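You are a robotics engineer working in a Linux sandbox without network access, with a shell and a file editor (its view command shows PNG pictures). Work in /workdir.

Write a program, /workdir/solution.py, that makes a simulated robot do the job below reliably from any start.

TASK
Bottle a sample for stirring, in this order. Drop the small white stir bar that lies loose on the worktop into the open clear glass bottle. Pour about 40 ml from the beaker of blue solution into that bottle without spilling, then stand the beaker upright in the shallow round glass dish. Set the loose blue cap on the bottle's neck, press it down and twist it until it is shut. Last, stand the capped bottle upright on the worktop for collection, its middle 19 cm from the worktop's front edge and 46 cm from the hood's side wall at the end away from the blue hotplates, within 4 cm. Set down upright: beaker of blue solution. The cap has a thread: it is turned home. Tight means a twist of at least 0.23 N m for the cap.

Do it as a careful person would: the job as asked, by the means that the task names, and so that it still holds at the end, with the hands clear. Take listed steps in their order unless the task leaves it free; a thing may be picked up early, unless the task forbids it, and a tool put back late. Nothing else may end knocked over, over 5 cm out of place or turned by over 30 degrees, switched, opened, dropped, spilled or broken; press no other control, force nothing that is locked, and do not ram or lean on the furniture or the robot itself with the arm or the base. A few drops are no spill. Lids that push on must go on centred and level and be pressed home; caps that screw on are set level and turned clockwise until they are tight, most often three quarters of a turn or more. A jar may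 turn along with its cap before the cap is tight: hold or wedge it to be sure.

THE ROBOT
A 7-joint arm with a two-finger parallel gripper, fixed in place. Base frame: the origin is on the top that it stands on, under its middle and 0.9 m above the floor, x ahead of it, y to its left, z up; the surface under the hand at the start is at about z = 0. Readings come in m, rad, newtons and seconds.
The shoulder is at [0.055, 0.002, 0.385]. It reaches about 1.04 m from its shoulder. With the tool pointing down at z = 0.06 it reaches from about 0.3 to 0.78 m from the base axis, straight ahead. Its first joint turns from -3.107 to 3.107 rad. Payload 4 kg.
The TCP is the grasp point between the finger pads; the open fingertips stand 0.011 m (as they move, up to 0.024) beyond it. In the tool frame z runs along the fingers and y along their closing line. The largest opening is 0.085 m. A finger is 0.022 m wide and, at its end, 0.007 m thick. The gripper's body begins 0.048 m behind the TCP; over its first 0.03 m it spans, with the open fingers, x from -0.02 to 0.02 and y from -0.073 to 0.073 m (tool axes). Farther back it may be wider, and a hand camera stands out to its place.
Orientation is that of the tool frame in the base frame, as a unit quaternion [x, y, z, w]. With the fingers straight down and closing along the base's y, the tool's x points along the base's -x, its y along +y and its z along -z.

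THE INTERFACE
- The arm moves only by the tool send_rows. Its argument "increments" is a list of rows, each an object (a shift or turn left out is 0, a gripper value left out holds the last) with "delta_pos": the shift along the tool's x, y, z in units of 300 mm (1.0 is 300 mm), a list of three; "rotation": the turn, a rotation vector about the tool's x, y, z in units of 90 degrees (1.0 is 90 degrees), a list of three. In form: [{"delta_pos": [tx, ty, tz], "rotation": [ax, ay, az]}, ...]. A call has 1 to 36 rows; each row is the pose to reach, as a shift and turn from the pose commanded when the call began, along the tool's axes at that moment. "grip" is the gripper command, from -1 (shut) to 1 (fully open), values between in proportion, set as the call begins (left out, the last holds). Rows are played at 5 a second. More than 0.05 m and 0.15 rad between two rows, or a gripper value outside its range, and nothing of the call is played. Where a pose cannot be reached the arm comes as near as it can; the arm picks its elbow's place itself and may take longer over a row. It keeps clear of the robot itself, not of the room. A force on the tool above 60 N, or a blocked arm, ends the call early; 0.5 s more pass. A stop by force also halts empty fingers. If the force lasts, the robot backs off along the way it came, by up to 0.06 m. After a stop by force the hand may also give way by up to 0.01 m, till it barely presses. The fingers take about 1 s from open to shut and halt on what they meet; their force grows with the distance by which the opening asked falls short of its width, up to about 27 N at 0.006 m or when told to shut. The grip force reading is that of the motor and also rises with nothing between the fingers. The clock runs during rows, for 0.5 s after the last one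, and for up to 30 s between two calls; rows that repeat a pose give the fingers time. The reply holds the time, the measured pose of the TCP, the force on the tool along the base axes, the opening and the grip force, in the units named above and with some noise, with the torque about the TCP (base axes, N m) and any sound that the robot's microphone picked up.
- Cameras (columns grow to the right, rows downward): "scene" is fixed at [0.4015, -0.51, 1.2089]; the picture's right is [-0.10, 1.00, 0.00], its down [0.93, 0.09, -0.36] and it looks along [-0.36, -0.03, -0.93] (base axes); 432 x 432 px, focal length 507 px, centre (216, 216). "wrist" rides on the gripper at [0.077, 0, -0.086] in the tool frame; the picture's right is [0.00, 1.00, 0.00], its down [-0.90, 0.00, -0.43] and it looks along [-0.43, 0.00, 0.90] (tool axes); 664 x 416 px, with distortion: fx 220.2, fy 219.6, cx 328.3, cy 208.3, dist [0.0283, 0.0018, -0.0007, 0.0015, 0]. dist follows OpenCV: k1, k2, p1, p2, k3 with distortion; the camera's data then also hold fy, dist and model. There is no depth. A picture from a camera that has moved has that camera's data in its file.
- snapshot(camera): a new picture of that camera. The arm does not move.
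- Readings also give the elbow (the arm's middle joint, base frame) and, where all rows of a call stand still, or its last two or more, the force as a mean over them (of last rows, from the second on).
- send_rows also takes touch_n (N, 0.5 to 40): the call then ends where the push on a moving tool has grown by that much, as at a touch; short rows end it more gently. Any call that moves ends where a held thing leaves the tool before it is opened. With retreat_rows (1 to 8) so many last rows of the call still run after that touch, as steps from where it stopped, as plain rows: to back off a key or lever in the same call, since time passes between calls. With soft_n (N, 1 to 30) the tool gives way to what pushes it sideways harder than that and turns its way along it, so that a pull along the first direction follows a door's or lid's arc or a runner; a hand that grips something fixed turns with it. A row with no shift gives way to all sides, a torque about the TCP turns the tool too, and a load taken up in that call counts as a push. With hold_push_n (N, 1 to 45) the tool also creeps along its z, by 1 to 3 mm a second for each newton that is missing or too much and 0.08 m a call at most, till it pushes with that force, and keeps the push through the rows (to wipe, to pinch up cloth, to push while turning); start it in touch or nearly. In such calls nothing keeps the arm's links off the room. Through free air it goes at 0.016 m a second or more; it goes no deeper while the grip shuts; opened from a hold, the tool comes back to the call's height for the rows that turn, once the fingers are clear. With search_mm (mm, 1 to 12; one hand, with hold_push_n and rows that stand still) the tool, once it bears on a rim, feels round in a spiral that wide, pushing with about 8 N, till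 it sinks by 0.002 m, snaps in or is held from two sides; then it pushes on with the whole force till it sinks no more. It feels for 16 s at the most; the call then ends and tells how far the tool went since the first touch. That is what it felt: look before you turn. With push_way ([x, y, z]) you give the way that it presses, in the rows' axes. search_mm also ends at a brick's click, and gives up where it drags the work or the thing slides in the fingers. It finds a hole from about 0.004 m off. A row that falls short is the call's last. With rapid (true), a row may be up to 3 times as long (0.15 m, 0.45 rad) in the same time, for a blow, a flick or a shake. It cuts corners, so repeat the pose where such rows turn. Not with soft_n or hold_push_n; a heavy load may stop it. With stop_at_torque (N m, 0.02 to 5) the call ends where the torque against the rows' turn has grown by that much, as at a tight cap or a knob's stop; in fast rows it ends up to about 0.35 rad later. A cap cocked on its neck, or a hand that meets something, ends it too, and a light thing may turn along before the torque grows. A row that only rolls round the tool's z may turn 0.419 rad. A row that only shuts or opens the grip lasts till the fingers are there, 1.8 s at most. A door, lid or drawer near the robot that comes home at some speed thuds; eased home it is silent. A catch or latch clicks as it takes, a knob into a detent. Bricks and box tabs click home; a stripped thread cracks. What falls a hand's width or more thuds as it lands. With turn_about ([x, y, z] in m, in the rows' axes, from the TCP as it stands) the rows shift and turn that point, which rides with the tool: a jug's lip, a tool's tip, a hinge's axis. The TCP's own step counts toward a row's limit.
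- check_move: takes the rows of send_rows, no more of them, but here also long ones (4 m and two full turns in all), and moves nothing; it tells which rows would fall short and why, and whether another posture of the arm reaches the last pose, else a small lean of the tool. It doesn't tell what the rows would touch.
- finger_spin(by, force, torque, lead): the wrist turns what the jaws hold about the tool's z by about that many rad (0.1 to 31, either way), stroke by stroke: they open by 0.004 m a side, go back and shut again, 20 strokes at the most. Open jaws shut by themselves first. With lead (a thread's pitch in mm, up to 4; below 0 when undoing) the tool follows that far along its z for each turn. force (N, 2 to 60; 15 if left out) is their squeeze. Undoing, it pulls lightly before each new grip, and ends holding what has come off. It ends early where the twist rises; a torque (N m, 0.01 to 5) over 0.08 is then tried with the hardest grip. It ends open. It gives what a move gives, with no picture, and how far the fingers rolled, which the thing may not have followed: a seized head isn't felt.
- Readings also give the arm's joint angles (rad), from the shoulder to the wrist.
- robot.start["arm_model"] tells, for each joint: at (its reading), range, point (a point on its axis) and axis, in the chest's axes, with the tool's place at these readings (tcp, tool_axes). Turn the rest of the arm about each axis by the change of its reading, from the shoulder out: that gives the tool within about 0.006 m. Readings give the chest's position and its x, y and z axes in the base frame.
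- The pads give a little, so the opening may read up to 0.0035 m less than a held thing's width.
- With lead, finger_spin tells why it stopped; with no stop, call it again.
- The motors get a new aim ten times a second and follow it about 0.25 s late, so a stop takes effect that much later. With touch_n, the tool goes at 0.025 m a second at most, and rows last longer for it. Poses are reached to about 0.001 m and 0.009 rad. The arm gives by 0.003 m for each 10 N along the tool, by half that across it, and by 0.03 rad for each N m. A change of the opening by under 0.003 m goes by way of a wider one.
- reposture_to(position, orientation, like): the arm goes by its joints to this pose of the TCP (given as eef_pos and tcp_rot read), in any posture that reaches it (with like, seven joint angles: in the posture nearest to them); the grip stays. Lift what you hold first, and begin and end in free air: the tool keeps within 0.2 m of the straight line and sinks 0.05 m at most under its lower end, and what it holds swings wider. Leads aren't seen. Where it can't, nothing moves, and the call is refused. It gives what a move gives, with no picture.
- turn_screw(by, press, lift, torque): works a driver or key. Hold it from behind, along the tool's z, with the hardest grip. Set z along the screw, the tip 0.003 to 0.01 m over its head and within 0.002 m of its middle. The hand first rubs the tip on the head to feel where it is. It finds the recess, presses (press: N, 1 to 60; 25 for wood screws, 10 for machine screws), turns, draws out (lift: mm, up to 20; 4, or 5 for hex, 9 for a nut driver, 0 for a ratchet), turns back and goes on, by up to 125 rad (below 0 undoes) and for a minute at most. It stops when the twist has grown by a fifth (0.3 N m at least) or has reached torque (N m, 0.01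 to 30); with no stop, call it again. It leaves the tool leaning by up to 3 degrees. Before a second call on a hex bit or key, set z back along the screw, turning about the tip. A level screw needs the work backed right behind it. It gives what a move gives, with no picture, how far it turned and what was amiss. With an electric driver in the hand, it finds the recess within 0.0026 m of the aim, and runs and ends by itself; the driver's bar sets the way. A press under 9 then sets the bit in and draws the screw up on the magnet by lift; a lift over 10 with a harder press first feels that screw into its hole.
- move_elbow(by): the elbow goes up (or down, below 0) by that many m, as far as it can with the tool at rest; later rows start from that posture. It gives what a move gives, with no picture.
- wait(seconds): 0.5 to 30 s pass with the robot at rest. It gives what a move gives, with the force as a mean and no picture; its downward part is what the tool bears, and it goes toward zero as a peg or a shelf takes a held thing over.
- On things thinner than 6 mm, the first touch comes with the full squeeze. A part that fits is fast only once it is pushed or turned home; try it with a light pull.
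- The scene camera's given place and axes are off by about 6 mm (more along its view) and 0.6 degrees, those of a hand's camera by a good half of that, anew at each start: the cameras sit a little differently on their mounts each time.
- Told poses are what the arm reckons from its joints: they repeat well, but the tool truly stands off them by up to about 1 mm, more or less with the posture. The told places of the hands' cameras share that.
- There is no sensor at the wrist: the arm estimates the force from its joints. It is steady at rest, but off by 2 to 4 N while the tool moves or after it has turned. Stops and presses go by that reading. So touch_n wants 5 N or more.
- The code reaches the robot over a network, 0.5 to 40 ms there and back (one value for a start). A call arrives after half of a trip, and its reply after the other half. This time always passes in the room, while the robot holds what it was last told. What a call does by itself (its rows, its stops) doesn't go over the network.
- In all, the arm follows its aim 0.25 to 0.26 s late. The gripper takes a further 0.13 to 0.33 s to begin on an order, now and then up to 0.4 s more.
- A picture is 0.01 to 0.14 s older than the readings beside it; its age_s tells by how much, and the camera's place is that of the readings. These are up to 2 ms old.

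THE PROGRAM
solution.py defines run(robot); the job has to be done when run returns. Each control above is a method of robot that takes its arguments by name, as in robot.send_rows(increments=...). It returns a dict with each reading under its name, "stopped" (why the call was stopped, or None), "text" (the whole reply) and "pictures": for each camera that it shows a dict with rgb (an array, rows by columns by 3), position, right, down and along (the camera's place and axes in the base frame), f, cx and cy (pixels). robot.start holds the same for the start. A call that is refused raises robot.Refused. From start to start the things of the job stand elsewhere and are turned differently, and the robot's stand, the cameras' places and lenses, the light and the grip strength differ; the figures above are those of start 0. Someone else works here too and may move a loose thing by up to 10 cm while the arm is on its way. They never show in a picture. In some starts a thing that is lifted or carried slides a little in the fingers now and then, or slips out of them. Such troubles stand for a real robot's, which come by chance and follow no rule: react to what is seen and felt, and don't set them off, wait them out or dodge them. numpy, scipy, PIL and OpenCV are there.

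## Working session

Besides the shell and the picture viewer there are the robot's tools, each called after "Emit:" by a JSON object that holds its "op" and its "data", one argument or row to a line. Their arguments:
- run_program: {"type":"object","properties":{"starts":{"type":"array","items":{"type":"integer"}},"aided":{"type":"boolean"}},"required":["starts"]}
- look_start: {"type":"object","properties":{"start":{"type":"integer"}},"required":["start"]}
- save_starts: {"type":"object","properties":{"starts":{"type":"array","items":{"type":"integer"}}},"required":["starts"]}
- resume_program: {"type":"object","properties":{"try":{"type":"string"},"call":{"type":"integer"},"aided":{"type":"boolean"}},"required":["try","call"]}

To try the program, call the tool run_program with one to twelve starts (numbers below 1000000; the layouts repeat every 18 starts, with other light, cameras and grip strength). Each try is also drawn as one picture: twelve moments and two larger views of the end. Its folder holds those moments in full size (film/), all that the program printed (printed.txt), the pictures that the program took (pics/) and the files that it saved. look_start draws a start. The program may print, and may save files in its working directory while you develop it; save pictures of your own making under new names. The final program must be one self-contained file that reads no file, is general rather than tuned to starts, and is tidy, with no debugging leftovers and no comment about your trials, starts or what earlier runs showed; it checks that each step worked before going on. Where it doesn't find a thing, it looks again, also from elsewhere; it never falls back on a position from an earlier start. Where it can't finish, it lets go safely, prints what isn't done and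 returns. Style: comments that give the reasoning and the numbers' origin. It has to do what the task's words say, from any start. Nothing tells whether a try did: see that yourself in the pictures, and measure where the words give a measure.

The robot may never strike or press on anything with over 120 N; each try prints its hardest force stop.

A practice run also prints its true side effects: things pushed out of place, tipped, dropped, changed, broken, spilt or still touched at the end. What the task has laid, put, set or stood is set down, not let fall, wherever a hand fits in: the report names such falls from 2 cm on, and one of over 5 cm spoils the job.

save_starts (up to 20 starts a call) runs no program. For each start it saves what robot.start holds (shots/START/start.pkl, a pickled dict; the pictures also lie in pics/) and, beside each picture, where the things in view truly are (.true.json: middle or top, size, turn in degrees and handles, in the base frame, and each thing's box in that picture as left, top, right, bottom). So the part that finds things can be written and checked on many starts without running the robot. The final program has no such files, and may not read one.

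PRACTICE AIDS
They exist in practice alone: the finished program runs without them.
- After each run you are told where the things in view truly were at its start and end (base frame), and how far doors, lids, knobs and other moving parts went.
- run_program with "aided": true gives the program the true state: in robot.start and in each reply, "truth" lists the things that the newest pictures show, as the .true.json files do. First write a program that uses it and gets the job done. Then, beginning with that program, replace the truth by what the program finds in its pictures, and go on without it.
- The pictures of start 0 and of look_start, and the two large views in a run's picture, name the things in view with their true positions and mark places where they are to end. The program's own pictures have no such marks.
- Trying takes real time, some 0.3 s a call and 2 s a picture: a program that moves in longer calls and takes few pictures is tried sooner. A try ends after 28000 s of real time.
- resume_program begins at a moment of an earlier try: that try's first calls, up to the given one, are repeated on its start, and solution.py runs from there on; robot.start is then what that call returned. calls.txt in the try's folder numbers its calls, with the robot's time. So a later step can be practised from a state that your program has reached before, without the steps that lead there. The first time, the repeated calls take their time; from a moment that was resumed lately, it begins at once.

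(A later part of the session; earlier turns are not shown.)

```bash
cd /workdir; head -12 runs/032_start28/log.txt | cut -c1-250; echo; awk '/Next: drop/{f=1} f' runs/032_start32/log.txt | cut -c1-220; echo;  awk '/Next: drop/{f=1} f' runs/032_start18/log.txt | grep -E "LOOK|mouth|FALS" | head -14 | cut -c1-170
```

```text
  0.0 [0.2267, 0.1339, 0.5787] az158 l-16 gap 0.0852 ff 0.1 F [0.0, 0.0, 0.0] Tz 0.0 q [0.642, -0.579, -0.026, 1.785, 0.003, 1.426, 2.15]
FOUND {} {} mount [0.0, 0.0, 0.0, 0.0, 0.0, 0.0] goal None
>> Trouble: not found: beaker, dish, bottle, cap, bar.
CALL empty_hand []
  4.8 [0.2267, 0.1339, 0.5787] az158 l-16 gap 0.0852 ff 0.1 F [-0.1, 0.0, -0.7] Tz 0.05 the forearm leant on something, up to 7 N q [0.642, -0.581, -0.026, 1.785, 0.003, 1.426, 2.15]
  5.5 [0.2267, 0.1339, 0.5787] az158 l-16 gap 0.0852 ff 0.1 F [-0.1, 0.0, -0.8] Tz 0.02 the forearm leant on something, up to 5 N q [0.642, -0.581, -0.026, 1.785, 0.003, 1.426, 2.15]
END empty_hand  0.0s
FOUND {} {} mount [0.0, 0.0, 0.0, 0.0, 0.0, 0.0] goal None
>> Trouble: not found: beaker, dish, bottle, cap, bar.
CALL empty_hand []
  10.0 [0.2267, 0.1339, 0.5787] az158 l-16 gap 0.0852 ff 0.0 F [-0.1, 0.1, -0.7] Tz 0.01 the forearm leant on something, up to 5 N q [0.642, -0.581, -0.026, 1.785, 0.003, 1.426, 2.15]
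  10.7 [0.2267, 0.1339, 0.5787] az158 l-16 gap 0.0852 ff 0.2 F [-0.1, 0.0, -0.7] Tz 0.04 the forearm leant on something, up to 5 N q [0.642, -0.581, -0.026, 1.785, 0.003, 1.426, 2.15]

>> Next: drop the stir bar into the bottle.
CALL approach ['bar']
CALL plan []
END plan cost 0.0000 1.3s
  66.8 [0.0202, 0.5506, 0.2703] az90 l15 gap 0.0852 ff 0.1 F [-2.3, 1.6, 2.0] Tz 0.08 q [1.375, 0.574, -0.428, 1.635, -2.751, -0.744, 2.742]
  72.9 [0.1383, 0.5586, 0.2151] az-7 l0 gap 0.0852 ff 0.1 F [-3.2, 2.1, 1.8] Tz 0.14 q [0.897, 1.185, -1.354, 1.311, -2.0, -1.475, 0.869]
  73.8 [0.1381, 0.5587, 0.2153] az-7 l0 gap 0.0852 ff 0.1 F [-2.9, 1.8, 1.7] Tz 0.13 q [0.897, 1.185, -1.354, 1.311, -2.0, -1.475, 0.869]
  75.5 [0.1381, 0.5587, 0.2153] az-7 l0 gap 0.0299 ff 0.0 F [-2.9, 1.8, 1.7] Tz 0.14 q [0.897, 1.185, -1.354, 1.311, -2.0, -1.475, 0.869]
CALL undisturbed ['bar']
LOOK 13 beaker[1, 0] dish[1, -1] bottle[1, 0] cap[0, 0] bar[0, 0]
END undisturbed True 0.5s
  78.2 [0.138, 0.5582, 0.0863] az-7 l0 gap 0.0299 ff 0.1 F [-2.5, 0.7, 1.9] Tz 0.18 q [0.904, 1.361, -1.232, 1.388, -1.848, -1.286, 0.798]
LOOK 14 beaker[1, 0] dish[1, -1] bottle[1, 0] cap[0, 0] bar[0, -1]
CALL sight ['bar']
END sight ([0.1302, 0.5591, 0.007], 1.0) 0.1s
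END approach  2.4s
CALL feel_down [10]
  81.4 [0.1376, 0.5582, 0.0265] az-7 l0 gap 0.0299 ff 0.1 F [-0.5, 2.1, -0.2] Tz 0.0 q [0.92, 1.445, -1.164, 1.381, -1.784, -1.201, 0.78]
END feel_down 2.1739541397926276e-06 0.0s
  82.9 [0.1376, 0.5581, 0.0264] az-7 l0 gap 0.01 ff 41.6 F [-0.5, 2.1, -0.3] Tz -0.01 q [0.92, 1.445, -1.164, 1.381, -1.784, -1.201, 0.78]
  85.6 [0.138, 0.5579, 0.2148] az-7 l0 gap 0.01 ff 42.1 F [-0.7, 1.8, 0.6] Tz -0.03 q [0.897, 1.178, -1.342, 1.314, -2.011, -1.466, 0.871]
CALL bring ['bottle']
CALL plan []
END plan cost 0.0000 0.0s
  88.7 [-0.0677, 0.4558, 0.2151] az20 l40 gap 0.0092 ff 41.6 F [0.8, 1.6, 0.0] Tz 0.01 q [1.681, 1.08, -1.073, 1.632, -1.813, -1.749, 0.387]
CALL undisturbed ['bottle']
LOOK 15 beaker[1, 0] dish[1, -1] bottle[1, 0] cap[0, 0] HELD [0.5, 0.5, -1.5] yaw 20.0/20 tilt 47/40
END undisturbed True 0.3s
END bring  0.4s
  91.2 [0.0119, 0.4847, 0.1843] az20 l60 gap 0.0092 ff 42.3 F [-0.2, 2.6, 0.9] Tz 0.01 q [1.831, 1.119, -0.654, 1.665, -1.737, -1.696, 0.319]
CALL follow_mouth []
LOOK 16 beaker[1, 0] dish[1, -1] bottle[0, -1] cap[0, 0] HELD [1.6, 0.6, -1.4] yaw 20.0/20 tilt 63/60
END follow_mouth False 0.0s
CALL bring ['bottle']
CALL plan []
END plan None 0.3s
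CALL plan []
END plan None 0.3s
>> Trouble: there is no clear way to the bottle with the bar.
CALL empty_hand []
  92.9 [0.0119, 0.485, 0.2154] az20 l60 gap 0.0092 ff 41.6 F [-1.2, 2.0, -0.6] Tz -0.02 q [1.822, 1.056, -0.672, 1.67, -1.765, -1.716, 0.367]
CALL plan []
END plan None 2.2s
>> Stopped: there is no free place for the bar.
>> Not done: drop the stir bar into the bottle; pour 40 ml into the bottle; stand the beaker in the dish; set the cap on the bottle; tighten the cap; stand the bottle at its place; see that bottle and bar are at rest.

>> FALSIFY take bar [-25.  85.   0.]
LOOK 13 beaker[2, 2] dish[3, 1] bottle[2, 1] cap[2, 1] bar[-25, 86]
LOOK 14 beaker[2, 2] dish[3, 1] bottle[2, 1] cap[2, 1] bar[-25, 86]
LOOK 15 beaker[2, 2] dish[3, 1] bottle[2, 1] cap[2, 1] bar[-25, 86]
LOOK 16 beaker[2, 2] dish[3, 1] bottle[2, 1] cap[2, 1] bar[-25, 86]
LOOK 17 beaker[2, 2] dish[3, 1] bottle[2, 1] cap[2, 1] bar[-25, 86]
LOOK 18 beaker[2, 2] dish[3, 1] bottle[2, 1] cap[2, 1] bar[1, 0]
LOOK 19 beaker[2, 2] dish[3, 1] bottle[2, 1] cap[2, 1] bar[1, 0]
LOOK 20 beaker[2, 2] dish[3, 1] bottle[2, 1] cap[2, 1] bar[1, 0]
LOOK 21 beaker[2, 2] dish[3, 1] bottle[2, 1] cap[2, 1] bar[1, 0]
LOOK 22 beaker[2, 2] dish[3, 1] bottle[2, 1] cap[2, 1] bar[1, 0]
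LOOK 23 beaker[2, 2] dish[3, 1] bottle[2, 1] cap[2, 1] bar[1, 0]
LOOK 24 beaker[2, 2] dish[3, 1] bottle[2, 1] cap[2, 1] bar[1, 0]
LOOK 25 beaker[2, 2] dish[3, 1] bottle[2, 1] cap[2, 1] HELD [1.4, 0.5, 0.1] yaw 0.0/180 tilt 40/40
```

```bash
cd /workdir && tail -22 runs/032_start19/log.txt | cut -c1-200; echo; tail -16 runs/032_start24/log.txt | cut -c1-200; echo; tail -12 runs/032_start21/log.txt | cut -c1-200
```

```text
LOOK 42 beaker[0, 0] dish[1, -1] bottle[0, 0] cap[0, 0] HELD [-0.8, -1.1, 5.0] yaw -140.0/40 tilt 65/60
END follow_mouth False 0.0s
CALL bring ['bottle']
CALL plan []
END plan cost 0.0000 0.1s
  198.7 [-0.0842, 0.4629, 0.2157] az40 l40 gap 0.0092 ff 30.0 F [3.4, -2.9, -3.4] Tz 0.1 q [1.662, 1.028, -1.096, 1.817, 1.471, 1.632, -2.609]
CALL undisturbed ['bottle']
LOOK 43 beaker[0, 0] dish[1, -1] bottle[0, 0] cap[0, 0] HELD [0.7, -0.2, 5.1] yaw -141.0/40 tilt 46/40
END undisturbed True 0.3s
END bring  0.4s
  201.2 [-0.0188, 0.5183, 0.1848] az40 l60 gap 0.0092 ff 30.0 F [2.3, -2.9, -1.4] Tz 0.3 q [1.738, 1.166, -0.836, 1.829, 1.737, 1.747, -2.744]
CALL follow_mouth []
LOOK 44 beaker[0, 0] dish[1, -1] bottle[0, 0] cap[0, 0] HELD [-0.6, -0.4, 5.1] yaw -140.0/40 tilt 64/60
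END follow_mouth False 0.0s
>> Trouble: the bottle's mouth does not show under the bar.
CALL empty_hand []
  202.3 [-0.0189, 0.5179, 0.215] az40 l60 gap 0.0092 ff 29.7 F [3.1, -2.4, -2.3] Tz 0.09 q [1.728, 1.1, -0.86, 1.834, 1.696, 1.751, -2.698]
CALL plan []
END plan cost 0.0012 0.1s
  205.2 [-0.0454, 0.5085, 0.2153] az106 l38 gap 0.0 ff 24.6 F [2.0, -4.5, -2.7] Tz 0.13 heard: thud stopped in row 11: the held thing left the tool; the commanded pose is now the measured one q [1.456
>> Stopped: the arm was stopped: stopped in row 11: the held thing left the tool; the commanded pose is now the measured one.
>> Not done: drop the stir bar into the bottle; pour 40 ml into the bottle; stand the beaker in the dish; set the cap on the bottle; tighten the cap; stand the bottle at its place; see that bottle and

END undisturbed True 0.3s
END bring  0.4s
  245.0 [0.0205, 0.4872, 0.1843] az40 l60 gap 0.0091 ff 42.2 F [0.7, 0.2, 2.3] Tz 0.09 q [1.747, 1.079, -0.719, 2.0, -1.445, -1.639, 0.265]
CALL follow_mouth []
LOOK 49 beaker[0, -1] dish[1, -1] bottle[-1, 0] cap[0, 0] HELD [-0.3, -0.4, 1.6] yaw 40.0/40 tilt 63/60
END follow_mouth False 0.0s
>> Trouble: the bottle's mouth does not show under the bar.
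CALL empty_hand []
  246.2 [0.0205, 0.4871, 0.2154] az40 l60 gap 0.0091 ff 41.9 F [-1.1, -0.3, 1.4] Tz -0.12 q [1.724, 1.011, -0.761, 2.007, -1.482, -1.648, 0.323]
CALL plan []
END plan cost 0.0004 0.1s
  249.8 [-0.0375, 0.414, 0.2155] az90 l-0 gap 0.0091 ff 41.4 F [0.2, 1.5, -0.2] Tz 0.07 q [1.056, 1.005, -1.367, 1.833, -2.093, -1.258, 1.967]
  250.7 [-0.0375, 0.414, 0.2157] az90 l0 gap 0.0091 ff 41.8 F [0.1, 1.4, -0.6] Tz 0.09 q [1.056, 1.004, -1.367, 1.834, -2.093, -1.258, 1.967]
  251.9 [-0.0379, 0.4148, 0.178] az90 l0 gap 0.0 ff 33.7 F [-0.9, 0.9, 0.2] Tz 0.12 heard: thud stopped in row 4: the held thing left the tool; the commanded pose is now the measured one q [1.079, 1.0
>> Stopped: the arm was stopped: stopped in row 4: the held thing left the tool; the commanded pose is now the measured one.
>> Not done: drop the stir bar into the bottle; pour 40 ml into the bottle; stand the beaker in the dish; set the cap on the bottle; tighten the cap; stand the bottle at its place; see that bottle and

END bring  0.4s
  1031.9 [0.008, 0.4979, 0.184] az20 l60 gap 0.0092 ff 35.8 F [0.3, -1.8, -1.6] Tz 0.26 q [1.841, 1.124, -0.634, 1.618, 1.41, 1.688, -2.779]
CALL follow_mouth []
LOOK 208 beaker[0, 1] dish[1, -1] bottle[0, 0] cap[0, 0] HELD [-0.2, -0.1, 1.3] yaw 20.0/20 tilt 63/60
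END follow_mouth False 0.0s
>> Trouble: the bottle's mouth does not show under the bar.
CALL empty_hand []
  1033.1 [0.0085, 0.498, 0.2155] az20 l60 gap 0.0092 ff 35.5 F [0.5, -1.7, -1.8] Tz 0.27 q [1.833, 1.061, -0.648, 1.625, 1.384, 1.705, -2.733]
CALL plan []
END plan None 1.6s
>> Stopped: there is no free place for the bar.
>> Not done: drop the stir bar into the bottle; pour 40 ml into the bottle; stand the beaker in the dish; set the cap on the bottle; tighten the cap; stand the bottle at its place; see that bottle and
```

```bash
cd /workdir && wc -l src/*.py dev/*.py && cat src/p0_head.py src/p1_kin.py
```

```text
    86 src/p0_head.py
   278 src/p1_kin.py
    86 src/p2_view.py
   372 src/p3_find.py
   342 src/p4_hand.py
   477 src/p5_job.py
    17 dev/azscan.py
    38 dev/base.py
    25 dev/dbg.py
    17 dev/e1.py
    34 dev/e2.py
    43 dev/e3.py
    13 dev/e4.py
    36 dev/e5.py
    26 dev/e6.py
    27 dev/e7.py
    23 dev/e8.py
     5 dev/ed.py
    15 dev/exp_bar.py
    25 dev/exp_fold.py
    23 dev/exp_top.py
     8 dev/exp_wait.py
    17 dev/fake.py
    16 dev/iktest.py
    17 dev/kin.py
    60 dev/log.py
    29 dev/measure.py
    31 dev/measure2.py
    14 dev/mont.py
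     7 dev/mpics.py
    18 dev/off.py
    25 dev/overlay.py
    19 dev/shift.py
    19 dev/t1.py
     7 dev/t2.py
    11 dev/t3.py
    34 dev/t4.py
     9 dev/t5.py
    26 dev/t6.py
     8 dev/t7.py
    15 dev/tbar.py
    12 dev/tbarw.py
    42 dev/tclut.py
    16 dev/tfind.py
    13 dev/tjump.py
    30 dev/tp10.py
    48 dev/tplan.py
    21 dev/trim.py
    11 dev/vm.py
  2591 total
from collections import namedtuple

import cv2
import numpy as np
from scipy import ndimage, optimize
from scipy.spatial import cKDTree
from scipy.spatial.transform import Rotation

UP = np.array([0.0, 0.0, 1.0])
NOTHING = np.zeros((0, 3))
rad = np.radians

WIDE_MARGIN, GOOD_MARGIN, LEAST_MARGIN = 0.03, 0.02, 0.008
CAMERA = np.array([0.077, 0.0, -0.086])

# The things of the job as stacks of cylinders (radius, top). Once it wears its cap, the bottle is 'capped'.
BODIES = {'bottle': [(0.035, 0.095), (0.028, 0.105), (0.021, 0.138)],
          'capped': [(0.035, 0.095), (0.028, 0.105), (0.024, 0.146)],
          'beaker': [(0.031, 0.077)], 'dish': [(0.044, 0.015)], 'cap': [(0.024, 0.027)], 'bar': [(0.017, 0.01)]}


class Trouble(Exception):
    """A step did not go as planned; the text says what was seen or felt."""


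def heading(azimuth):
    return np.array([np.cos(azimuth), np.sin(azimuth), 0.0])


def wrap(angle):
    return (angle + np.pi) % (2 * np.pi) - np.pi


def turn(vector):
    return Rotation.from_rotvec(vector).as_matrix()


def at(xy, z):
    return np.array([xy[0], xy[1], z])


def apart(a, b):
    return np.linalg.norm(np.subtract(a[:2], b[:2]))


def azimuth_of(vector):
    return np.arctan2(vector[1], vector[0])


def tool_axes(azimuth, lean=0.0):
    """Tool frame with a level closing line: the camera's side faces the azimuth,
    and the fingers, from pointing straight down, swing that way by lean."""
    h = heading(azimuth)
    z = np.sin(lean) * h - np.cos(lean) * UP
    x = np.cos(lean) * h + np.sin(lean) * UP
    return np.column_stack([x, np.cross(z, x), z])


def compose(a, b):
    """The pose b, given in the frame a; a pose is (position, axes)."""
    return a[0] + a[1] @ b[0], a[1] @ b[1]


def inverse(pose):
    return -pose[1].T @ pose[0], pose[1].T


def shifted(pose, by):
    return pose[0] + by, pose[1]


def raised(pose, z):
    return at(pose[0], z), pose[1]


def line(start, end, step=0.03, swing=0.12):
    """Rows from one pose (left out) straight to another."""
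    (p0, r0), (p1, r1) = start, end
    rot = Rotation.from_matrix(r0.T @ r1).as_rotvec()
    n = int(max(1, np.ceil(np.linalg.norm(p1 - p0) / step), np.ceil(np.linalg.norm(rot) / swing)))
    return [(p0 + (p1 - p0) * k / n, r0 @ turn(rot * k / n)) for k in range(1, n + 1)]


def polyline(poses, step=0.03, swing=0.12):
    return [row for a, b in zip(poses, poses[1:]) for row in line(a, b, step, swing)]


# ---------------------------------------------------------------- the arm and its room

class Kinematics:
    """The arm model of robot.start in the hood frame, for many postures at once."""

    def __init__(self, start, frame):
        model = start['arm_model']
        chest = frame @ np.array(start['chest axes']).T
        origin = frame @ np.array(start['chest position'])
        self.zero = np.array(model['at'])
        self.limits = np.array(model['range'])
        self.points = np.array(model['point']) @ chest.T + origin
        axes = np.array(model['axis']) @ chest.T
        self.axes = axes / np.linalg.norm(axes, axis=1, keepdims=True)
        self.cross = [np.cross(np.eye(3), a) for a in self.axes]
        self.tcp = chest @ np.array(model['tcp']) + origin
        self.tool = Rotation.from_matrix(chest @ np.array(model['tool_axes']).T).as_matrix()
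        self.frame = frame

    def forward(self, q):
        """TCP, tool axes, joint points and joint axes for each row of q."""
        r = np.tile(np.eye(3), (len(q), 1, 1))
        t = np.zeros((len(q), 3))
        points, axes = [], []
        for i, k in enumerate(self.cross):
            points.append(r @ self.points[i] + t)
            axes.append(r @ self.axes[i])
            a = (q[:, i] - self.zero[i])[:, None, None]
            r = r @ (np.eye(3) + np.sin(a) * k + (1 - np.cos(a)) * (k @ k))
            t = points[-1] - r @ self.points[i]
        return r @ self.tcp + t, r @ self.tool, np.stack(points, 1), np.stack(axes, 1)

    def step(self, q, pose, rounds=2):
        """The least joint motion to a pose, which is how send_rows picks its elbow.
        Returns the postures and how far each missed before the last round."""
        for _ in range(rounds):
            p, r, points, axes = self.forward(q)
            jac = np.concatenate([np.cross(axes, p[:, None] - points), axes], 2)
            error = np.c_[pose[0] - p, Rotation.from_matrix(pose[1] @ r.transpose(0, 2, 1)).as_rotvec()]
            gram = jac.transpose(0, 2, 1) @ jac + 1e-5 * np.eye(6)
            q = q + np.clip((jac @ np.linalg.solve(gram, error[:, :, None]))[:, :, 0], -0.5, 0.5)
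        return q, np.linalg.norm(error[:, :3], axis=1)

    def postures(self, pose):
        """Postures that reach a pose, with the elbow swung round the line from shoulder to wrist."""
        _, _, straight, _ = self.forward(np.zeros((1, 7)))
        base = straight[0] @ self.frame
        shoulder = np.array([base[0, 0], base[0, 1], base[1, 2]])
        upper, fore = base[3, 2] - base[1, 2], base[5, 2] - base[3, 2]
        r = self.frame.T @ pose[1]
        way = self.frame.T @ pose[0] - r[:, 2] * np.linalg.norm(self.tcp - self.points[5]) - shoulder
        d = np.linalg.norm(way)
        if not upper - fore + 0.05 < d < upper + fore - 0.001:
            return np.zeros((0, 7))
        n = way / d
        side = np.cross(UP, n) / np.linalg.norm(np.cross(UP, n))
        along = (upper ** 2 - fore ** 2 + d * d) / (2 * d)
        seeds = []
        for swivel in rad(np.arange(-90, 91, 10)):
            out = np.cos(swivel) * np.cross(n, side) + np.sin(swivel) * side
            elbow = along * n + np.sqrt(upper ** 2 - along ** 2) * out
            q1, q2 = np.arctan2(elbow[1], elbow[0]), np.arccos(elbow[2] / upper)
            f = Rotation.from_euler('ZY', [q1, q2]).inv().apply((way - elbow) / fore)
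            q3, q4 = np.arctan2(-f[1], f[0]), np.arccos(np.clip(f[2], -1, 1))
            m = (turn(UP * q1) @ Rotation.from_euler('YZY', [q2, -q3, q4]).as_matrix()).T @ r @ turn(UP * np.pi)
            q5, q6 = -np.arctan2(m[1, 2], m[0, 2]), np.arccos(np.clip(m[2, 2], -1, 1))
            q7 = -np.arctan2(m[2, 1], -m[2, 0])
            seeds.append([q1, q2, q3, q4, q5, q6, q7])
            seeds.append([q1, q2, q3, q4, wrap(q5 + np.pi), -q6, wrap(q7 + np.pi)])
        q, miss = self.step(np.array(seeds), pose, 5)
        return q[(miss < 1e-3) & (self.slack(q) > 0)]

    def slack(self, q):
        """Angle left to the nearest joint limit. A nearly straight elbow moves
        sluggishly, so its last 0.15 rad count as used up."""
        return np.minimum(np.minimum(q - self.limits[:, 0], self.limits[:, 1] - q).min(1), q[:, 3] - 0.15)


def finger_tip(gap):
    """How far the tips stand beyond the TCP: the fingers swing on links of 57.5 mm,
    from 11 mm when open to 24 mm when shut."""
    return 0.011 + np.sqrt(0.0575 ** 2 - (gap / 2 - 0.0055) ** 2) - 0.044


def hand_points(gap):
    """Points on the outline of fingers, linkage, body, cameras and wrist (tool frame)."""
    tip, half = finger_tip(gap), gap / 2
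    knuckle = 0.062 + 0.011 * gap / 0.085
    outline = [(tip, half + 0.007, 0.011), (tip - 0.02, half + 0.009, 0.011),
               (tip - 0.048, half + 0.031, 0.014), (-0.07, knuckle, 0.02), (-0.092, knuckle, 0.02)]
    points = []
    for a, b in zip(outline, outline[1:]):
        for z, y, x in np.linspace(a, b, 4):
            points += [(i * x, j * y, z) for i in (-1, 0, 1) for j in (-1, 1)]
    points += [(i * 0.011, j * half, tip) for i in (-1, 0, 1) for j in (-1, 1)]
    points += [(i * 0.02, y, -0.05) for i in (-1, 0, 1) for y in np.linspace(-0.04, 0.04, 5)]
    ring = np.linspace(0, 2 * np.pi, 16, endpoint=False)
    for z in np.arange(-0.08, -0.32, -0.02):
        r = 0.04 if z > -0.135 else 0.048
        points += [(r * np.cos(a), r * np.sin(a), z) for a in ring]
    points += [(x, y, z) for x in (0.06, 0.08, 0.098) for y in (-0.02, 0, 0.02) for z in (-0.075, -0.095, -0.115)]
    points += [(x, y, z) for x in (0.05, 0.078) for y in (-0.048, -0.024, 0, 0.024, 0.048) for z in (-0.135, -0.17)]
    return np.array(points)


def box_distance(p, low, high):
    return np.linalg.norm(np.maximum(np.maximum(np.array(low) - p, p - np.array(high)), 0), axis=-1)


class Room:
    """What the arm must keep off: the hood, the robot's own stand and the things on the worktop."""

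    def __init__(self, frame):
        self.frame = frame
        self.front = -0.175
        self.wall = 1.07
        self.places = {}
        self.clutter = None

    def furniture(self, p):
        base = p @ self.frame
        plate = box_distance(base, (-0.095, -0.135, 0), (0.122, 0.217, 0.105))
        post = np.hypot(base[..., 0] + 0.065, base[..., 1] - 0.17) - 0.03
        rail = box_distance(p, (self.front + 0.035, -9, 0.775), (self.front + 0.085, 9, 9))
        handle = np.hypot(p[..., 0] - self.front + 0.01, p[..., 2] - 0.805) - 0.014
        return np.min([plate, post, rail, handle, self.wall - p[..., 1], self.front + 0.68 - p[..., 0]], 0)

    def loose(self, p, skip=()):
        d = np.full(p.shape[:-1], 0.06)
        for name, place in self.places.items():
            if name not in skip:
                for radius, top in BODIES[name]:
                    out, over = np.linalg.norm(p[..., :2] - place[:2], axis=-1) - radius, p[..., 2] - top
                    d = np.minimum(d, np.hypot(np.maximum(out, 0), np.maximum(over, 0))
                                   + np.minimum(np.maximum(out, over), 0))
        if self.clutter is not None:
            d = np.minimum(d, self.clutter.query(p, distance_upper_bound=0.06)[0])
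        return d

    def hand(self, poses, gap, skip=(), load=NOTHING):
        """Least distance of the hand and its load from all but the things in skip.
        Fingers and load may come down to the worktop."""
        outline = np.vstack([hand_points(gap), load])
        p = np.array([outline @ r.T + position for position, r in poses])
        body = p[:, outline[:, 2] < -0.045]
        return min(self.furniture(p).min(), self.loose(p, skip).min(), body[..., 2].min())

    def links(self, joints):
        """Least distance of upper arm, forearm and wrist from the room, for each posture."""
        parts = [(1, 3, np.linspace(0.25, 1, 6), 0.052), (3, 3, [0], 0.066), (3, 5, np.linspace(0, 1, 6), 0.05)]
        p = np.stack([joints[:, a] + s * (joints[:, b] - joints[:, a]) for a, b, ss, _ in parts for s in ss], 1)
        radius = np.array([r for _, _, ss, r in parts for _ in ss])
        # Glassware is up to 0.15 m high near the front and 0.26 m at the back.
        over = p[..., 2] - np.where(p[..., 0] > self.front + 0.55, 0.26, 0.15)
        return (np.minimum(self.furniture(p), over) - radius).min(1)


class Arm:
    """The robot's controls in the hood frame, with every move checked against the room first."""

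    def __init__(self, robot, frame, room):
        self.robot, self.frame, self.room = robot, frame, room
        self.kin = Kinematics(robot.start, frame)
        self.refused = []
        self.read(robot.start)
        self.aim = self.pose

    def read(self, reply):
        self.reply = reply
        self.pose = (self.frame @ np.array(reply['eef_pos']),
                     self.frame @ Rotation.from_quat(reply['tcp_rot']).as_matrix())
        self.q = np.array(reply['joint angles'])
        self.gap = reply['finger_gap']
        self.force = self.frame @ np.array(reply.get('mean force', reply['contact_force']))
        return reply

    def rate(self, q, rows):
        """Least margin (m) of each starting posture along the rows, and the postures at the end.
        Joint limits count too, 0.1 rad as 1 cm."""
        margin = np.full(len(q), 0.06)
        for pose in rows:
            q, miss = self.kin.step(q, pose)
            margin = np.min([margin, self.room.links(self.kin.forward(q)[2]), self.kin.slack(q) / 10,
                             np.where(miss < 0.012, 1, -miss)], 0)
            if margin.max() < 0:
                break
        return margin, q

    def play(self, rows, **options):
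        """Sends rows; returns why the call was stopped, or None."""
        for i in range(0, len(rows), 36):
            part = rows[i:i + 36]
            p0, r0 = self.aim
            increments = [{'delta_pos': (r0.T @ (p - p0) / 0.3).tolist(),
                           'rotation': (Rotation.from_matrix(r0.T @ r).as_rotvec() / (np.pi / 2)).tolist()}
                          for p, r in part]
            stopped = self.read(self.robot.send_rows(increments=increments, **options))['stopped']
            self.aim = self.pose if stopped or 'hold_push_n' in options else part[-1]
            if stopped:
                return stopped
        return None

    def go(self, position, axes=None, step=0.03, swing=0.12, **options):
        target = (np.array(position, float), self.aim[1] if axes is None else axes)
        return self.play(line(self.aim, target, step, swing) + [target], **options)

    def grip(self, gap):
        self.play([self.aim], grip=float(np.clip(2 * gap / 0.085 - 1, -1, 1)))

    def joint_way(self, q0, q1):
        """Margin of the straight way in joint space, along which reposture_to goes."""
        if any(np.abs(np.r_[q0, q1] - way).max() < 0.3 for way in self.refused):
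            return -1.0
        n = int(np.abs(q1 - q0).max() / 0.06) + 3
        p, r, joints, _ = self.kin.forward(np.linspace(q0, q1, n))
        chord = np.linspace(p[0], p[-1], 30)
        stray = np.linalg.norm(p[:, None] - chord, axis=2).min(1).max()
        if stray > 0.18 or p[:, 2].min() < min(p[0, 2], p[-1, 2]) - 0.04:
            return -1.0
        links = self.room.links(joints)
        # A posture that is tight already may be left, as long as it gets no tighter.
        if links.min() >= links[0] - 0.001:
            links = np.maximum(links, 0.021)
        return min(links.min(), self.room.hand(list(zip(p, r)), self.gap) - 0.02)

    def reposture(self, pose, q):
        """False if the robot finds no way there; that way is then not asked for again."""
        try:
            self.read(self.robot.reposture_to(
                position=(self.frame.T @ pose[0]).tolist(),
                orientation=Rotation.from_matrix(self.frame.T @ pose[1]).as_quat().tolist(), like=q.tolist()))
        except self.robot.Refused:
            self.refused.append(np.r_[self.q, q])
            return False
        self.aim = self.pose if self.reply['stopped'] else pose
        return not self.reply['stopped']

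    def route(self, pose, then=()):
        """The best way to a pose in free air from which the rows in then can follow:
        its margin, and the stops to pass by reposture_to (none: straight rows will do)."""
        rows, then = line(self.aim, pose), list(then)
        best = min(self.rate(self.q[None], rows + then)[0][0], self.room.hand(rows, self.gap) - 0.015), []
        if best[0] >= WIDE_MARGIN:
            return best
        goals = self.kin.postures(pose)
        if not len(goals):
            return best
        margins = np.minimum(self.rate(goals, [pose] + then)[0], WIDE_MARGIN)
        order = [i for i in np.argsort(0.001 * np.abs(goals - self.q).sum(1) - margins) if margins[i] > 0]
        for i in order:
            if margins[i] > best[0] + 0.002:
                margin = min(margins[i], self.joint_way(self.q, goals[i]))
                if margin > best[0] + 0.002:
                    best = margin, [(pose, goals[i])]
        if best[0] >= GOOD_MARGIN or not order:
            return best
        # Stretched out, the elbow is low and passes under the sash.
        for reach in (0.7, 0.55):
            hub = (np.array([0.02, reach, 0.27]), tool_axes(rad(90), rad(15)))
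            for q in self.kin.postures(hub):
                first = self.joint_way(self.q, q)
                for i in order[:6]:
                    if min(first, margins[i]) > best[0] + 0.002:
                        margin = min(first, margins[i], self.joint_way(q, goals[i]))
                        if margin > best[0] + 0.002:
                            best = margin, [(hub, q), (pose, goals[i])]
        return best

    def travel(self, pose, then=()):
        """Goes to a pose in free air; False if there is no safe way."""
        for _ in range(6):
            margin, stops = self.route(pose, then)
            if margin < LEAST_MARGIN:
                break
            if all(self.reposture(*stop) for stop in stops):
                return not self.go(*pose)
        return False
```

```bash
cd /workdir && cat src/p4_hand.py
```

```text
# ---------------------------------------------------------------- finding, taking and setting down

# At this TCP height the beaker, which hangs 45 mm lower, passes over bottle and flask.
HOVER = 0.215
AREA = (-0.15, 0.27, 0.15, 1.04)

# Camera place, azimuth and lean (degrees) of pictures that show each part of the worktop from three sides or more.
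SURVEY = [((0.0, 0.42, 0.35), 90, 15), ((0.13, 0.36, 0.36), 20, 20), ((-0.06, 0.52, 0.34), 30, 20),
          ((0.16, 0.58, 0.36), 40, 20), ((0.0, 0.72, 0.34), 70, 25), ((0.03, 0.8, 0.33), 100, 40),
          ((0.2, 0.76, 0.35), 90, 35), ((0.24, 0.66, 0.37), 130, 30), ((0.1, 0.62, 0.33), 150, 30),
          ((0.25, 0.48, 0.38), 165, 15), ((0.23, 0.3, 0.38), 160, 12), ((0.1, 0.42, 0.33), 180, 25)]

# The opening that each thing gives in the fingers, and the opening to come down over it with.
WIDTH = {'bar': 0.010, 'beaker': 0.055, 'cap': 0.046, 'capped': 0.046}
OPENING = {'bar': 0.03, 'beaker': 0.085, 'cap': 0.066, 'capped': 0.066}

# A thing in the hand and its pose in the tool frame.
Hold = namedtuple('Hold', 'name pose')
# One way to do a step: its poses, the first and last in free air; the things that it is meant to come
# close to; how much margin (m) it has to gain to be preferred to the usual way; and the hold after it.
Move = namedtuple('Move', 'poses skip cost hold azimuth')


def camera_at(position, axes):
    return np.array(position) - axes @ CAMERA, axes


def facing(point, axes):
    """The pose at hover height that shows a point 14 degrees off the tool's z, just clear of fingers and load."""
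    ray = axes @ [-0.24, 0, 0.97]
    return camera_at(point + ray * (HOVER + (axes @ CAMERA)[2] - point[2]) / ray[2], axes)


def holding_at(hold, position, axes):
    """The tool pose that puts the held thing's own frame there."""
    return compose((position, axes), inverse(hold.pose))


def standing(hold, place, floor, azimuth):
    return holding_at(hold, at(place, floor), turn(UP * azimuth))


def stand_move(hold, place, floor, azimuth, skip, cost):
    pose = standing(hold, place, floor, azimuth)
    return Move([raised(pose, HOVER), pose, raised(pose, HOVER)], skip, cost, None, azimuth)


def load_of(hold):
    return outline(hold.name) @ hold.pose[1].T + hold.pose[0] if hold else NOTHING


class Worker:
    """Keeps track of where the things stand, and picks them up and sets them down."""

    def __init__(self, robot):
        # The hood frame has x toward the hood's back and y along it, away from the robot. The stand
        # faces one way or the other; the scene camera hangs in front of the sash.
        side = -np.sign(robot.start['pictures']['scene']['position'][0])
        self.robot, self.frame = robot, np.diag([side, side, 1.0])
        self.room = Room(self.frame)
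        self.arm = Arm(robot, self.frame, self.room)
        self.places, self.angles = self.room.places, {}
        self.mount = np.zeros(6)
        self.capped_top = LOOSE_TOP
        self.hold = self.taken_from = self.goal = None

    def look(self):
        picture = self.robot.snapshot(camera='wrist')['pictures']['wrist']
        return View(picture, self.frame, self.mount, self.arm.pose, self.arm.gap, load_of(self.hold))

    def sightings(self, view, name, area):
        """Without those on other glassware, whose rims and gleams can look alike."""
        clutter = self.room.clutter
        return [s for s in sightings(view, name, area, self.capped_top)
                if clutter is None or clutter.query(at(s.centre, 0.015))[0] > 0.004]

    def sight(self, view, name, within=0.006):
        """The sighting of a thing at its known place, or None."""
        place = self.places[name]
        near = [s for s in self.sightings(view, name, around(place, 0.07)) if apart(s.centre, place) < within]
        return max(near, key=lambda s: s.score, default=None)

    def settle(self, name, group):
        """Takes a thing's place, and the way its length or its spout points, from agreeing sightings."""
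        weights = np.array([s.score / np.sum((s.centre - s.view.camera()[0]) ** 2) for s in group]) ** 2
        self.places[name] = np.average([s.centre for s in group], 0, weights)
        if name == 'bar':
            self.angles[name] = np.angle(weights @ [np.exp(2j * s.angle) for s in group]) / 2
        if name == 'beaker':
            self.angles[name] = ROUND[np.argmax(weights @ [spout_evidence(s) for s in group])]

    def survey(self, names, shift):
        """Goes over the worktop with an empty hand and finds the things named; returns the pictures.
        A later round is shifted, so that what a gleam or a finger hid comes into view."""
        self.places.clear()
        views = []
        for position, azimuth, lean in SURVEY:
            if self.arm.travel(camera_at(position + shift, tool_axes(rad(azimuth), rad(lean)))):
                views.append(self.look())

        def group(name, area):
            found = [s for view in views for s in self.sightings(view, name, area)]
            return agreeing(found, views, 0.012 if name in RINGS else 0.007)

        rings = [(name, found) for name in names if name in RINGS and (found := group(name, AREA))]
        if len(rings) == len(RINGS):
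            calibrate(self.mount, rings)
        areas = {name: around(found[0].centre, 0.075) for name, found in rings}
        for name in names:
            if found := group(name, areas.get(name, AREA)):
                self.settle(name, found)
        return views

    def measure_room(self, views):
        """Finds the edges that the task measures from, and the other things on the worktop."""
        front = front_edge(views)
        wall = side_wall(views, front) if front else None
        if not wall:
            raise Trouble("the worktop's front edge or the side wall was not seen")
        self.room.front, self.room.wall = front, wall
        self.room.clutter = cKDTree(clutter_points(views, self.places, front))
        self.goal = np.array([front + 0.19, wall - 0.46, 0.0])

    def seek(self, name):
        """Looks for a thing from several places round where it was: it may have been moved by 10 cm."""
        place, views, found, group = self.places[name], [], [], []
        self.carry(raised(self.arm.aim, max(HOVER, self.arm.aim[0][2])))
        for dx, dy in ((0, 0), (0, 1), (1, 0), (0, -1), (-1, 0), (1, 1), (1, -1), (-1, -1), (-1, 1)):
            pose = shifted(facing(place + 0.07 * np.array([dx, dy, 0]), self.arm.aim[1]), UP * 0.02)
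            if len(group) < 3 and self.is_clear(pose):
                self.carry(pose)
                views.append(self.look())
                found += self.sightings(views[-1], name, around(place, 0.17))
                group = agreeing(found, views, 0.007)
        if not group:
            raise Trouble(f'the {name} is not where it was')
        self.settle(name, group)

    def undisturbed(self, target):
        """Looks whether all stands as the plan has it, and refines the target's place. What seems
        gone or shows up elsewhere is sought. False if something has moved."""
        pose, before = self.arm.aim, dict(self.places)
        view = self.look()
        for name, place in before.items():
            found = self.sightings(view, name, around(place, 0.15))
            # Seen at a slant, each millimetre of error in a thing's height shifts it by as much.
            distance = apart(place, view.camera()[0])
            near = [s for s in found if apart(s.centre, place) < 0.006 + 0.03 * distance * (name != target)]
            if near and name == target:
                self.places[name] = max(near, key=lambda s: s.score).centre
            elif not near:
                in_plain_view = (name in ('bottle', 'beaker') and distance < 0.12
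                                 and view.sees(circle(place, [0.035])).all())
                if name == target or in_plain_view or any(s.score > 0.75 for s in found):
                    self.seek(name)
        if any(apart(self.places[name], place) > 0.006 for name, place in before.items()):
            return False
        if self.arm.aim is not pose:
            self.carry(pose)
        return True

    def is_clear(self, pose):
        rows = line(self.arm.aim, pose)
        return min(self.arm.rate(self.arm.q[None], rows)[0][0],
                   self.room.hand(rows, self.arm.gap, (), load_of(self.hold))) >= LEAST_MARGIN

    def plan(self, *stages):
        """Picks one move of each stage so that arm, hand and load keep clear all the way; a stage lists
        its moves for a given hold. An empty hand may begin in any posture, a load goes by straight rows.
        Returns the first move and all rows, or None."""
        arm = self.arm
        best, best_merit = None, -1.0
        # The elbow drifts a little from the forecast; a way planned before the grasp is not given up for that.
        grace = 0.004 if self.hold else 0.0

        def extend(moves, rows, q, margins, hold):
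            nonlocal best, best_merit
            cost = sum(move.cost for move in moves)
            if len(moves) == len(stages):
                margin = margins.max() if self.hold else min(margins.max(), arm.route(rows[0], rows[1:])[0])
                if margin >= LEAST_MARGIN and margin - cost > best_merit:
                    best, best_merit = (moves[0], rows), margin - cost
                return
            for move in sorted(stages[len(moves)](hold), key=lambda m: m.cost):
                needed = max(LEAST_MARGIN, best_merit + cost + move.cost + 0.001)
                if needed > margins.max():
                    return
                name, load = (hold or move.hold).name, load_of(hold)
                way = [move.poses[0]]
                if hold:
                    last = rows[-1] if rows else arm.aim
                    way = polyline([last, raised(last, max(last[0][2], way[0][0][2])), way[0]], 0.04, 0.2)
                own = polyline(move.poses, 0.04, 0.2)
                # Places are known to 2 mm, so the hand needs 6 mm less margin than the arm's rough outline.
                clear = 0.006 + self.room.hand(own, OPENING[name], move.skip + (name,), load)
                if clear < needed or 0.006 + self.room.hand(way, WIDTH[name], (name,), load) < needed:
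                    continue
                start = arm.kin.postures(way[0]) if q is None else q
                if len(start):
                    rated, end = arm.rate(start, way + own)
                    rated = np.minimum(np.minimum(rated + grace, margins), clear)
                    if rated.max() >= needed:
                        extend(moves + [move], rows + way + own, end[rated >= needed], rated[rated >= needed], move.hold)

        extend([], [], arm.q[None] if self.hold else None, np.array([GOOD_MARGIN]), self.hold)
        return best

    def grasp(self, name, tool, angle, cost):
        """The move that takes a thing with the tool in this pose; its own x then points along angle."""
        hold = Hold(name, compose(inverse(tool), (at(self.places[name], 0), turn(UP * angle))))
        return Move([raised(tool, HOVER), tool, raised(tool, HOVER)], (), cost, hold, angle)

    def has_hold(self):
        return self.hold is not None and abs(self.arm.gap - WIDTH[self.hold.name]) < 0.005

    def carry(self, *poses, step=0.02):
        """Goes straight through the poses, and checks that nothing was met and the load is still there."""
        stopped = self.arm.play(polyline((self.arm.aim,) + poses, step, 0.1) + [poses[-1]])
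        if stopped:
            raise Trouble(f'the arm was stopped: {stopped}')
        if self.hold and not self.has_hold():
            raise Trouble(f'the {self.hold.name} has left the fingers')

    def approach(self, name, *stages):
        """Brings the open hand over a thing, by a move of the first stage from which the later stages can follow,
        and returns that move; None if there is no clear way. It looks from above, and again just over the thing."""
        for attempt in range(5):
            plan = self.plan(*stages)
            if not plan:
                return None
            (move, rows), planned = plan, self.places[name]
            if not self.arm.travel(rows[0], rows[1:]):
                raise Trouble(f'there is no safe way over the {name}')
            self.arm.grip(OPENING[name])
            if not self.undisturbed(name):
                continue
            self.carry(shifted(move.poses[1], at(self.places[name] - planned, min(0.06, 0.205 - move.poses[1][0][2]))))
            if sighting := self.sight(self.look(), name):
                self.places[name] = sighting.centre
            elif attempt < 2:
                self.seek(name)
                continue
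            return move._replace(poses=[shifted(pose, at(self.places[name] - planned, 0)) for pose in move.poses])
        raise Trouble(f'the {name} did not stay in one place')

    def take(self, name, *stages):
        """Grips a thing; False if there is no clear way."""
        move = self.approach(name, *stages)
        if not move:
            return False
        if self.feel_down(move.poses[1], 10) > 0.003:
            raise Trouble(f'the fingers met something on the way down to the {name}')
        self.arm.grip(0)
        self.hold, self.taken_from = move.hold, self.places.pop(name)
        if not self.has_hold():
            raise Trouble(f'the fingers shut to {self.arm.gap * 1000:.0f} mm, which is not the {name}')
        return True

    def bring(self, target, *stages):
        """Carries the load to the first pose of a move of the first stage, from where the target is
        in view, and returns that move."""
        for _ in range(4):
            plan = self.plan(*stages) or self.plan(stages[0])
            if not plan:
                raise Trouble(f'there is no clear way to the {target} with the {self.hold.name}')
            self.carry(plan[0].poses[0])
            if self.undisturbed(target):
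                return plan[0]
        raise Trouble(f'the {target} did not stay in one place')

    def feel_down(self, pose, newtons, beyond=0.0):
        """Goes down to a pose, or so far beyond, until the hand bears on something; returns how high over
        the pose that is. The force reading wanders in motion, so an early stop counts only if it repeats."""
        arm, last = self.arm, np.inf
        end = shifted(pose, -UP * beyond)
        for _ in range(6):
            stopped = arm.play(line(arm.aim, end, 0.002 if beyond else 0.005) + [end], touch_n=newtons)
            height = arm.pose[0][2] - pose[0][2]
            if not stopped or height < 0.002 or abs(height - last) < 0.0015:
                break
            last = height
            arm.go(at(pose[0], arm.pose[0][2] + 0.003), pose[1])
        return height

    def lower(self, pose):
        """Brings the load down until it bears; the last 25 mm go by touch, in case it has slid in the fingers."""
        self.carry(raised(pose, max(self.arm.aim[0][2], pose[0][2] + 0.012)))
        self.carry(raised(pose, min(self.arm.aim[0][2], pose[0][2] + 0.025)))
        height = self.feel_down(pose, 6, 0.012)
        if not self.has_hold():
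            raise Trouble(f'the {self.hold.name} has left the fingers')
        if height < -0.009:
            raise Trouble(f'nothing bears the {self.hold.name}')
        return height

    def release(self):
        """Lets go of the load where it stands and rises."""
        name, (position, axes) = self.hold.name, compose(self.arm.pose, self.hold.pose)
        self.arm.grip(OPENING[name])
        self.places[name], self.angles[name] = at(position, self.taken_from[2]), azimuth_of(axes[:, 0])
        self.hold = None
        self.carry(raised(self.arm.aim, HOVER))

    def free_places(self, name, near, count):
        """Places on the flat of the worktop, 5 cm apart and nearest first, where a thing has 18 mm of room all round."""
        points = grid(self.room.front + 0.1, self.room.front + 0.3, 0.36, self.room.wall - 0.2, 0.01, 0.015)
        points = np.vstack([at(near, 0.01), points.reshape(-1, 3)])
        points = points[self.room.loose(points, (name,)) > BODIES[name][0][0] + 0.018]
        places = []
        for point in sorted(points, key=lambda p: apart(p, near)):
            if all(apart(point, place) > 0.05 for place in places):
                places.append(point)
        return places[:count]

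    def standings(self, hold, place, floor, skip=(), cost=0.0):
        """Moves that stand the load on a place from above, turned any way."""
        for azimuth in rad(np.arange(0, 360, 30)):
            swing = abs(wrap(azimuth - azimuth_of(self.arm.aim[1] @ hold.pose[1][:, 0])))
            yield stand_move(hold, place, floor, azimuth, skip, cost + 0.0005 * swing)

    def empty_hand(self):
        """Stands what is still in the fingers on a free place, and rises."""
        self.arm.aim = self.arm.pose
        if self.has_hold():
            name = self.hold.name
            if compose(self.arm.pose, self.hold.pose)[0][2] > 0.02:
                self.carry(raised(self.arm.aim, HOVER))
                plan = self.plan(lambda hold: [
                    move for i, place in enumerate(self.free_places(name, self.taken_from, 6))
                    for move in self.standings(hold, place, 0, cost=0.001 * i)])
                if not plan:
                    raise Trouble(f'there is no free place for the {name}')
                self.carry(plan[0].poses[0])
                self.lower(plan[0].poses[1])
            else:
                self.feel_down(shifted(self.arm.aim, -UP * compose(self.arm.pose, self.hold.pose)[0][2]), 6, 0.012)
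            self.release()
        self.hold = None
        self.carry(raised(self.arm.aim, max(HOVER, self.arm.aim[0][2])))
        self.arm.grip(0.085)
```

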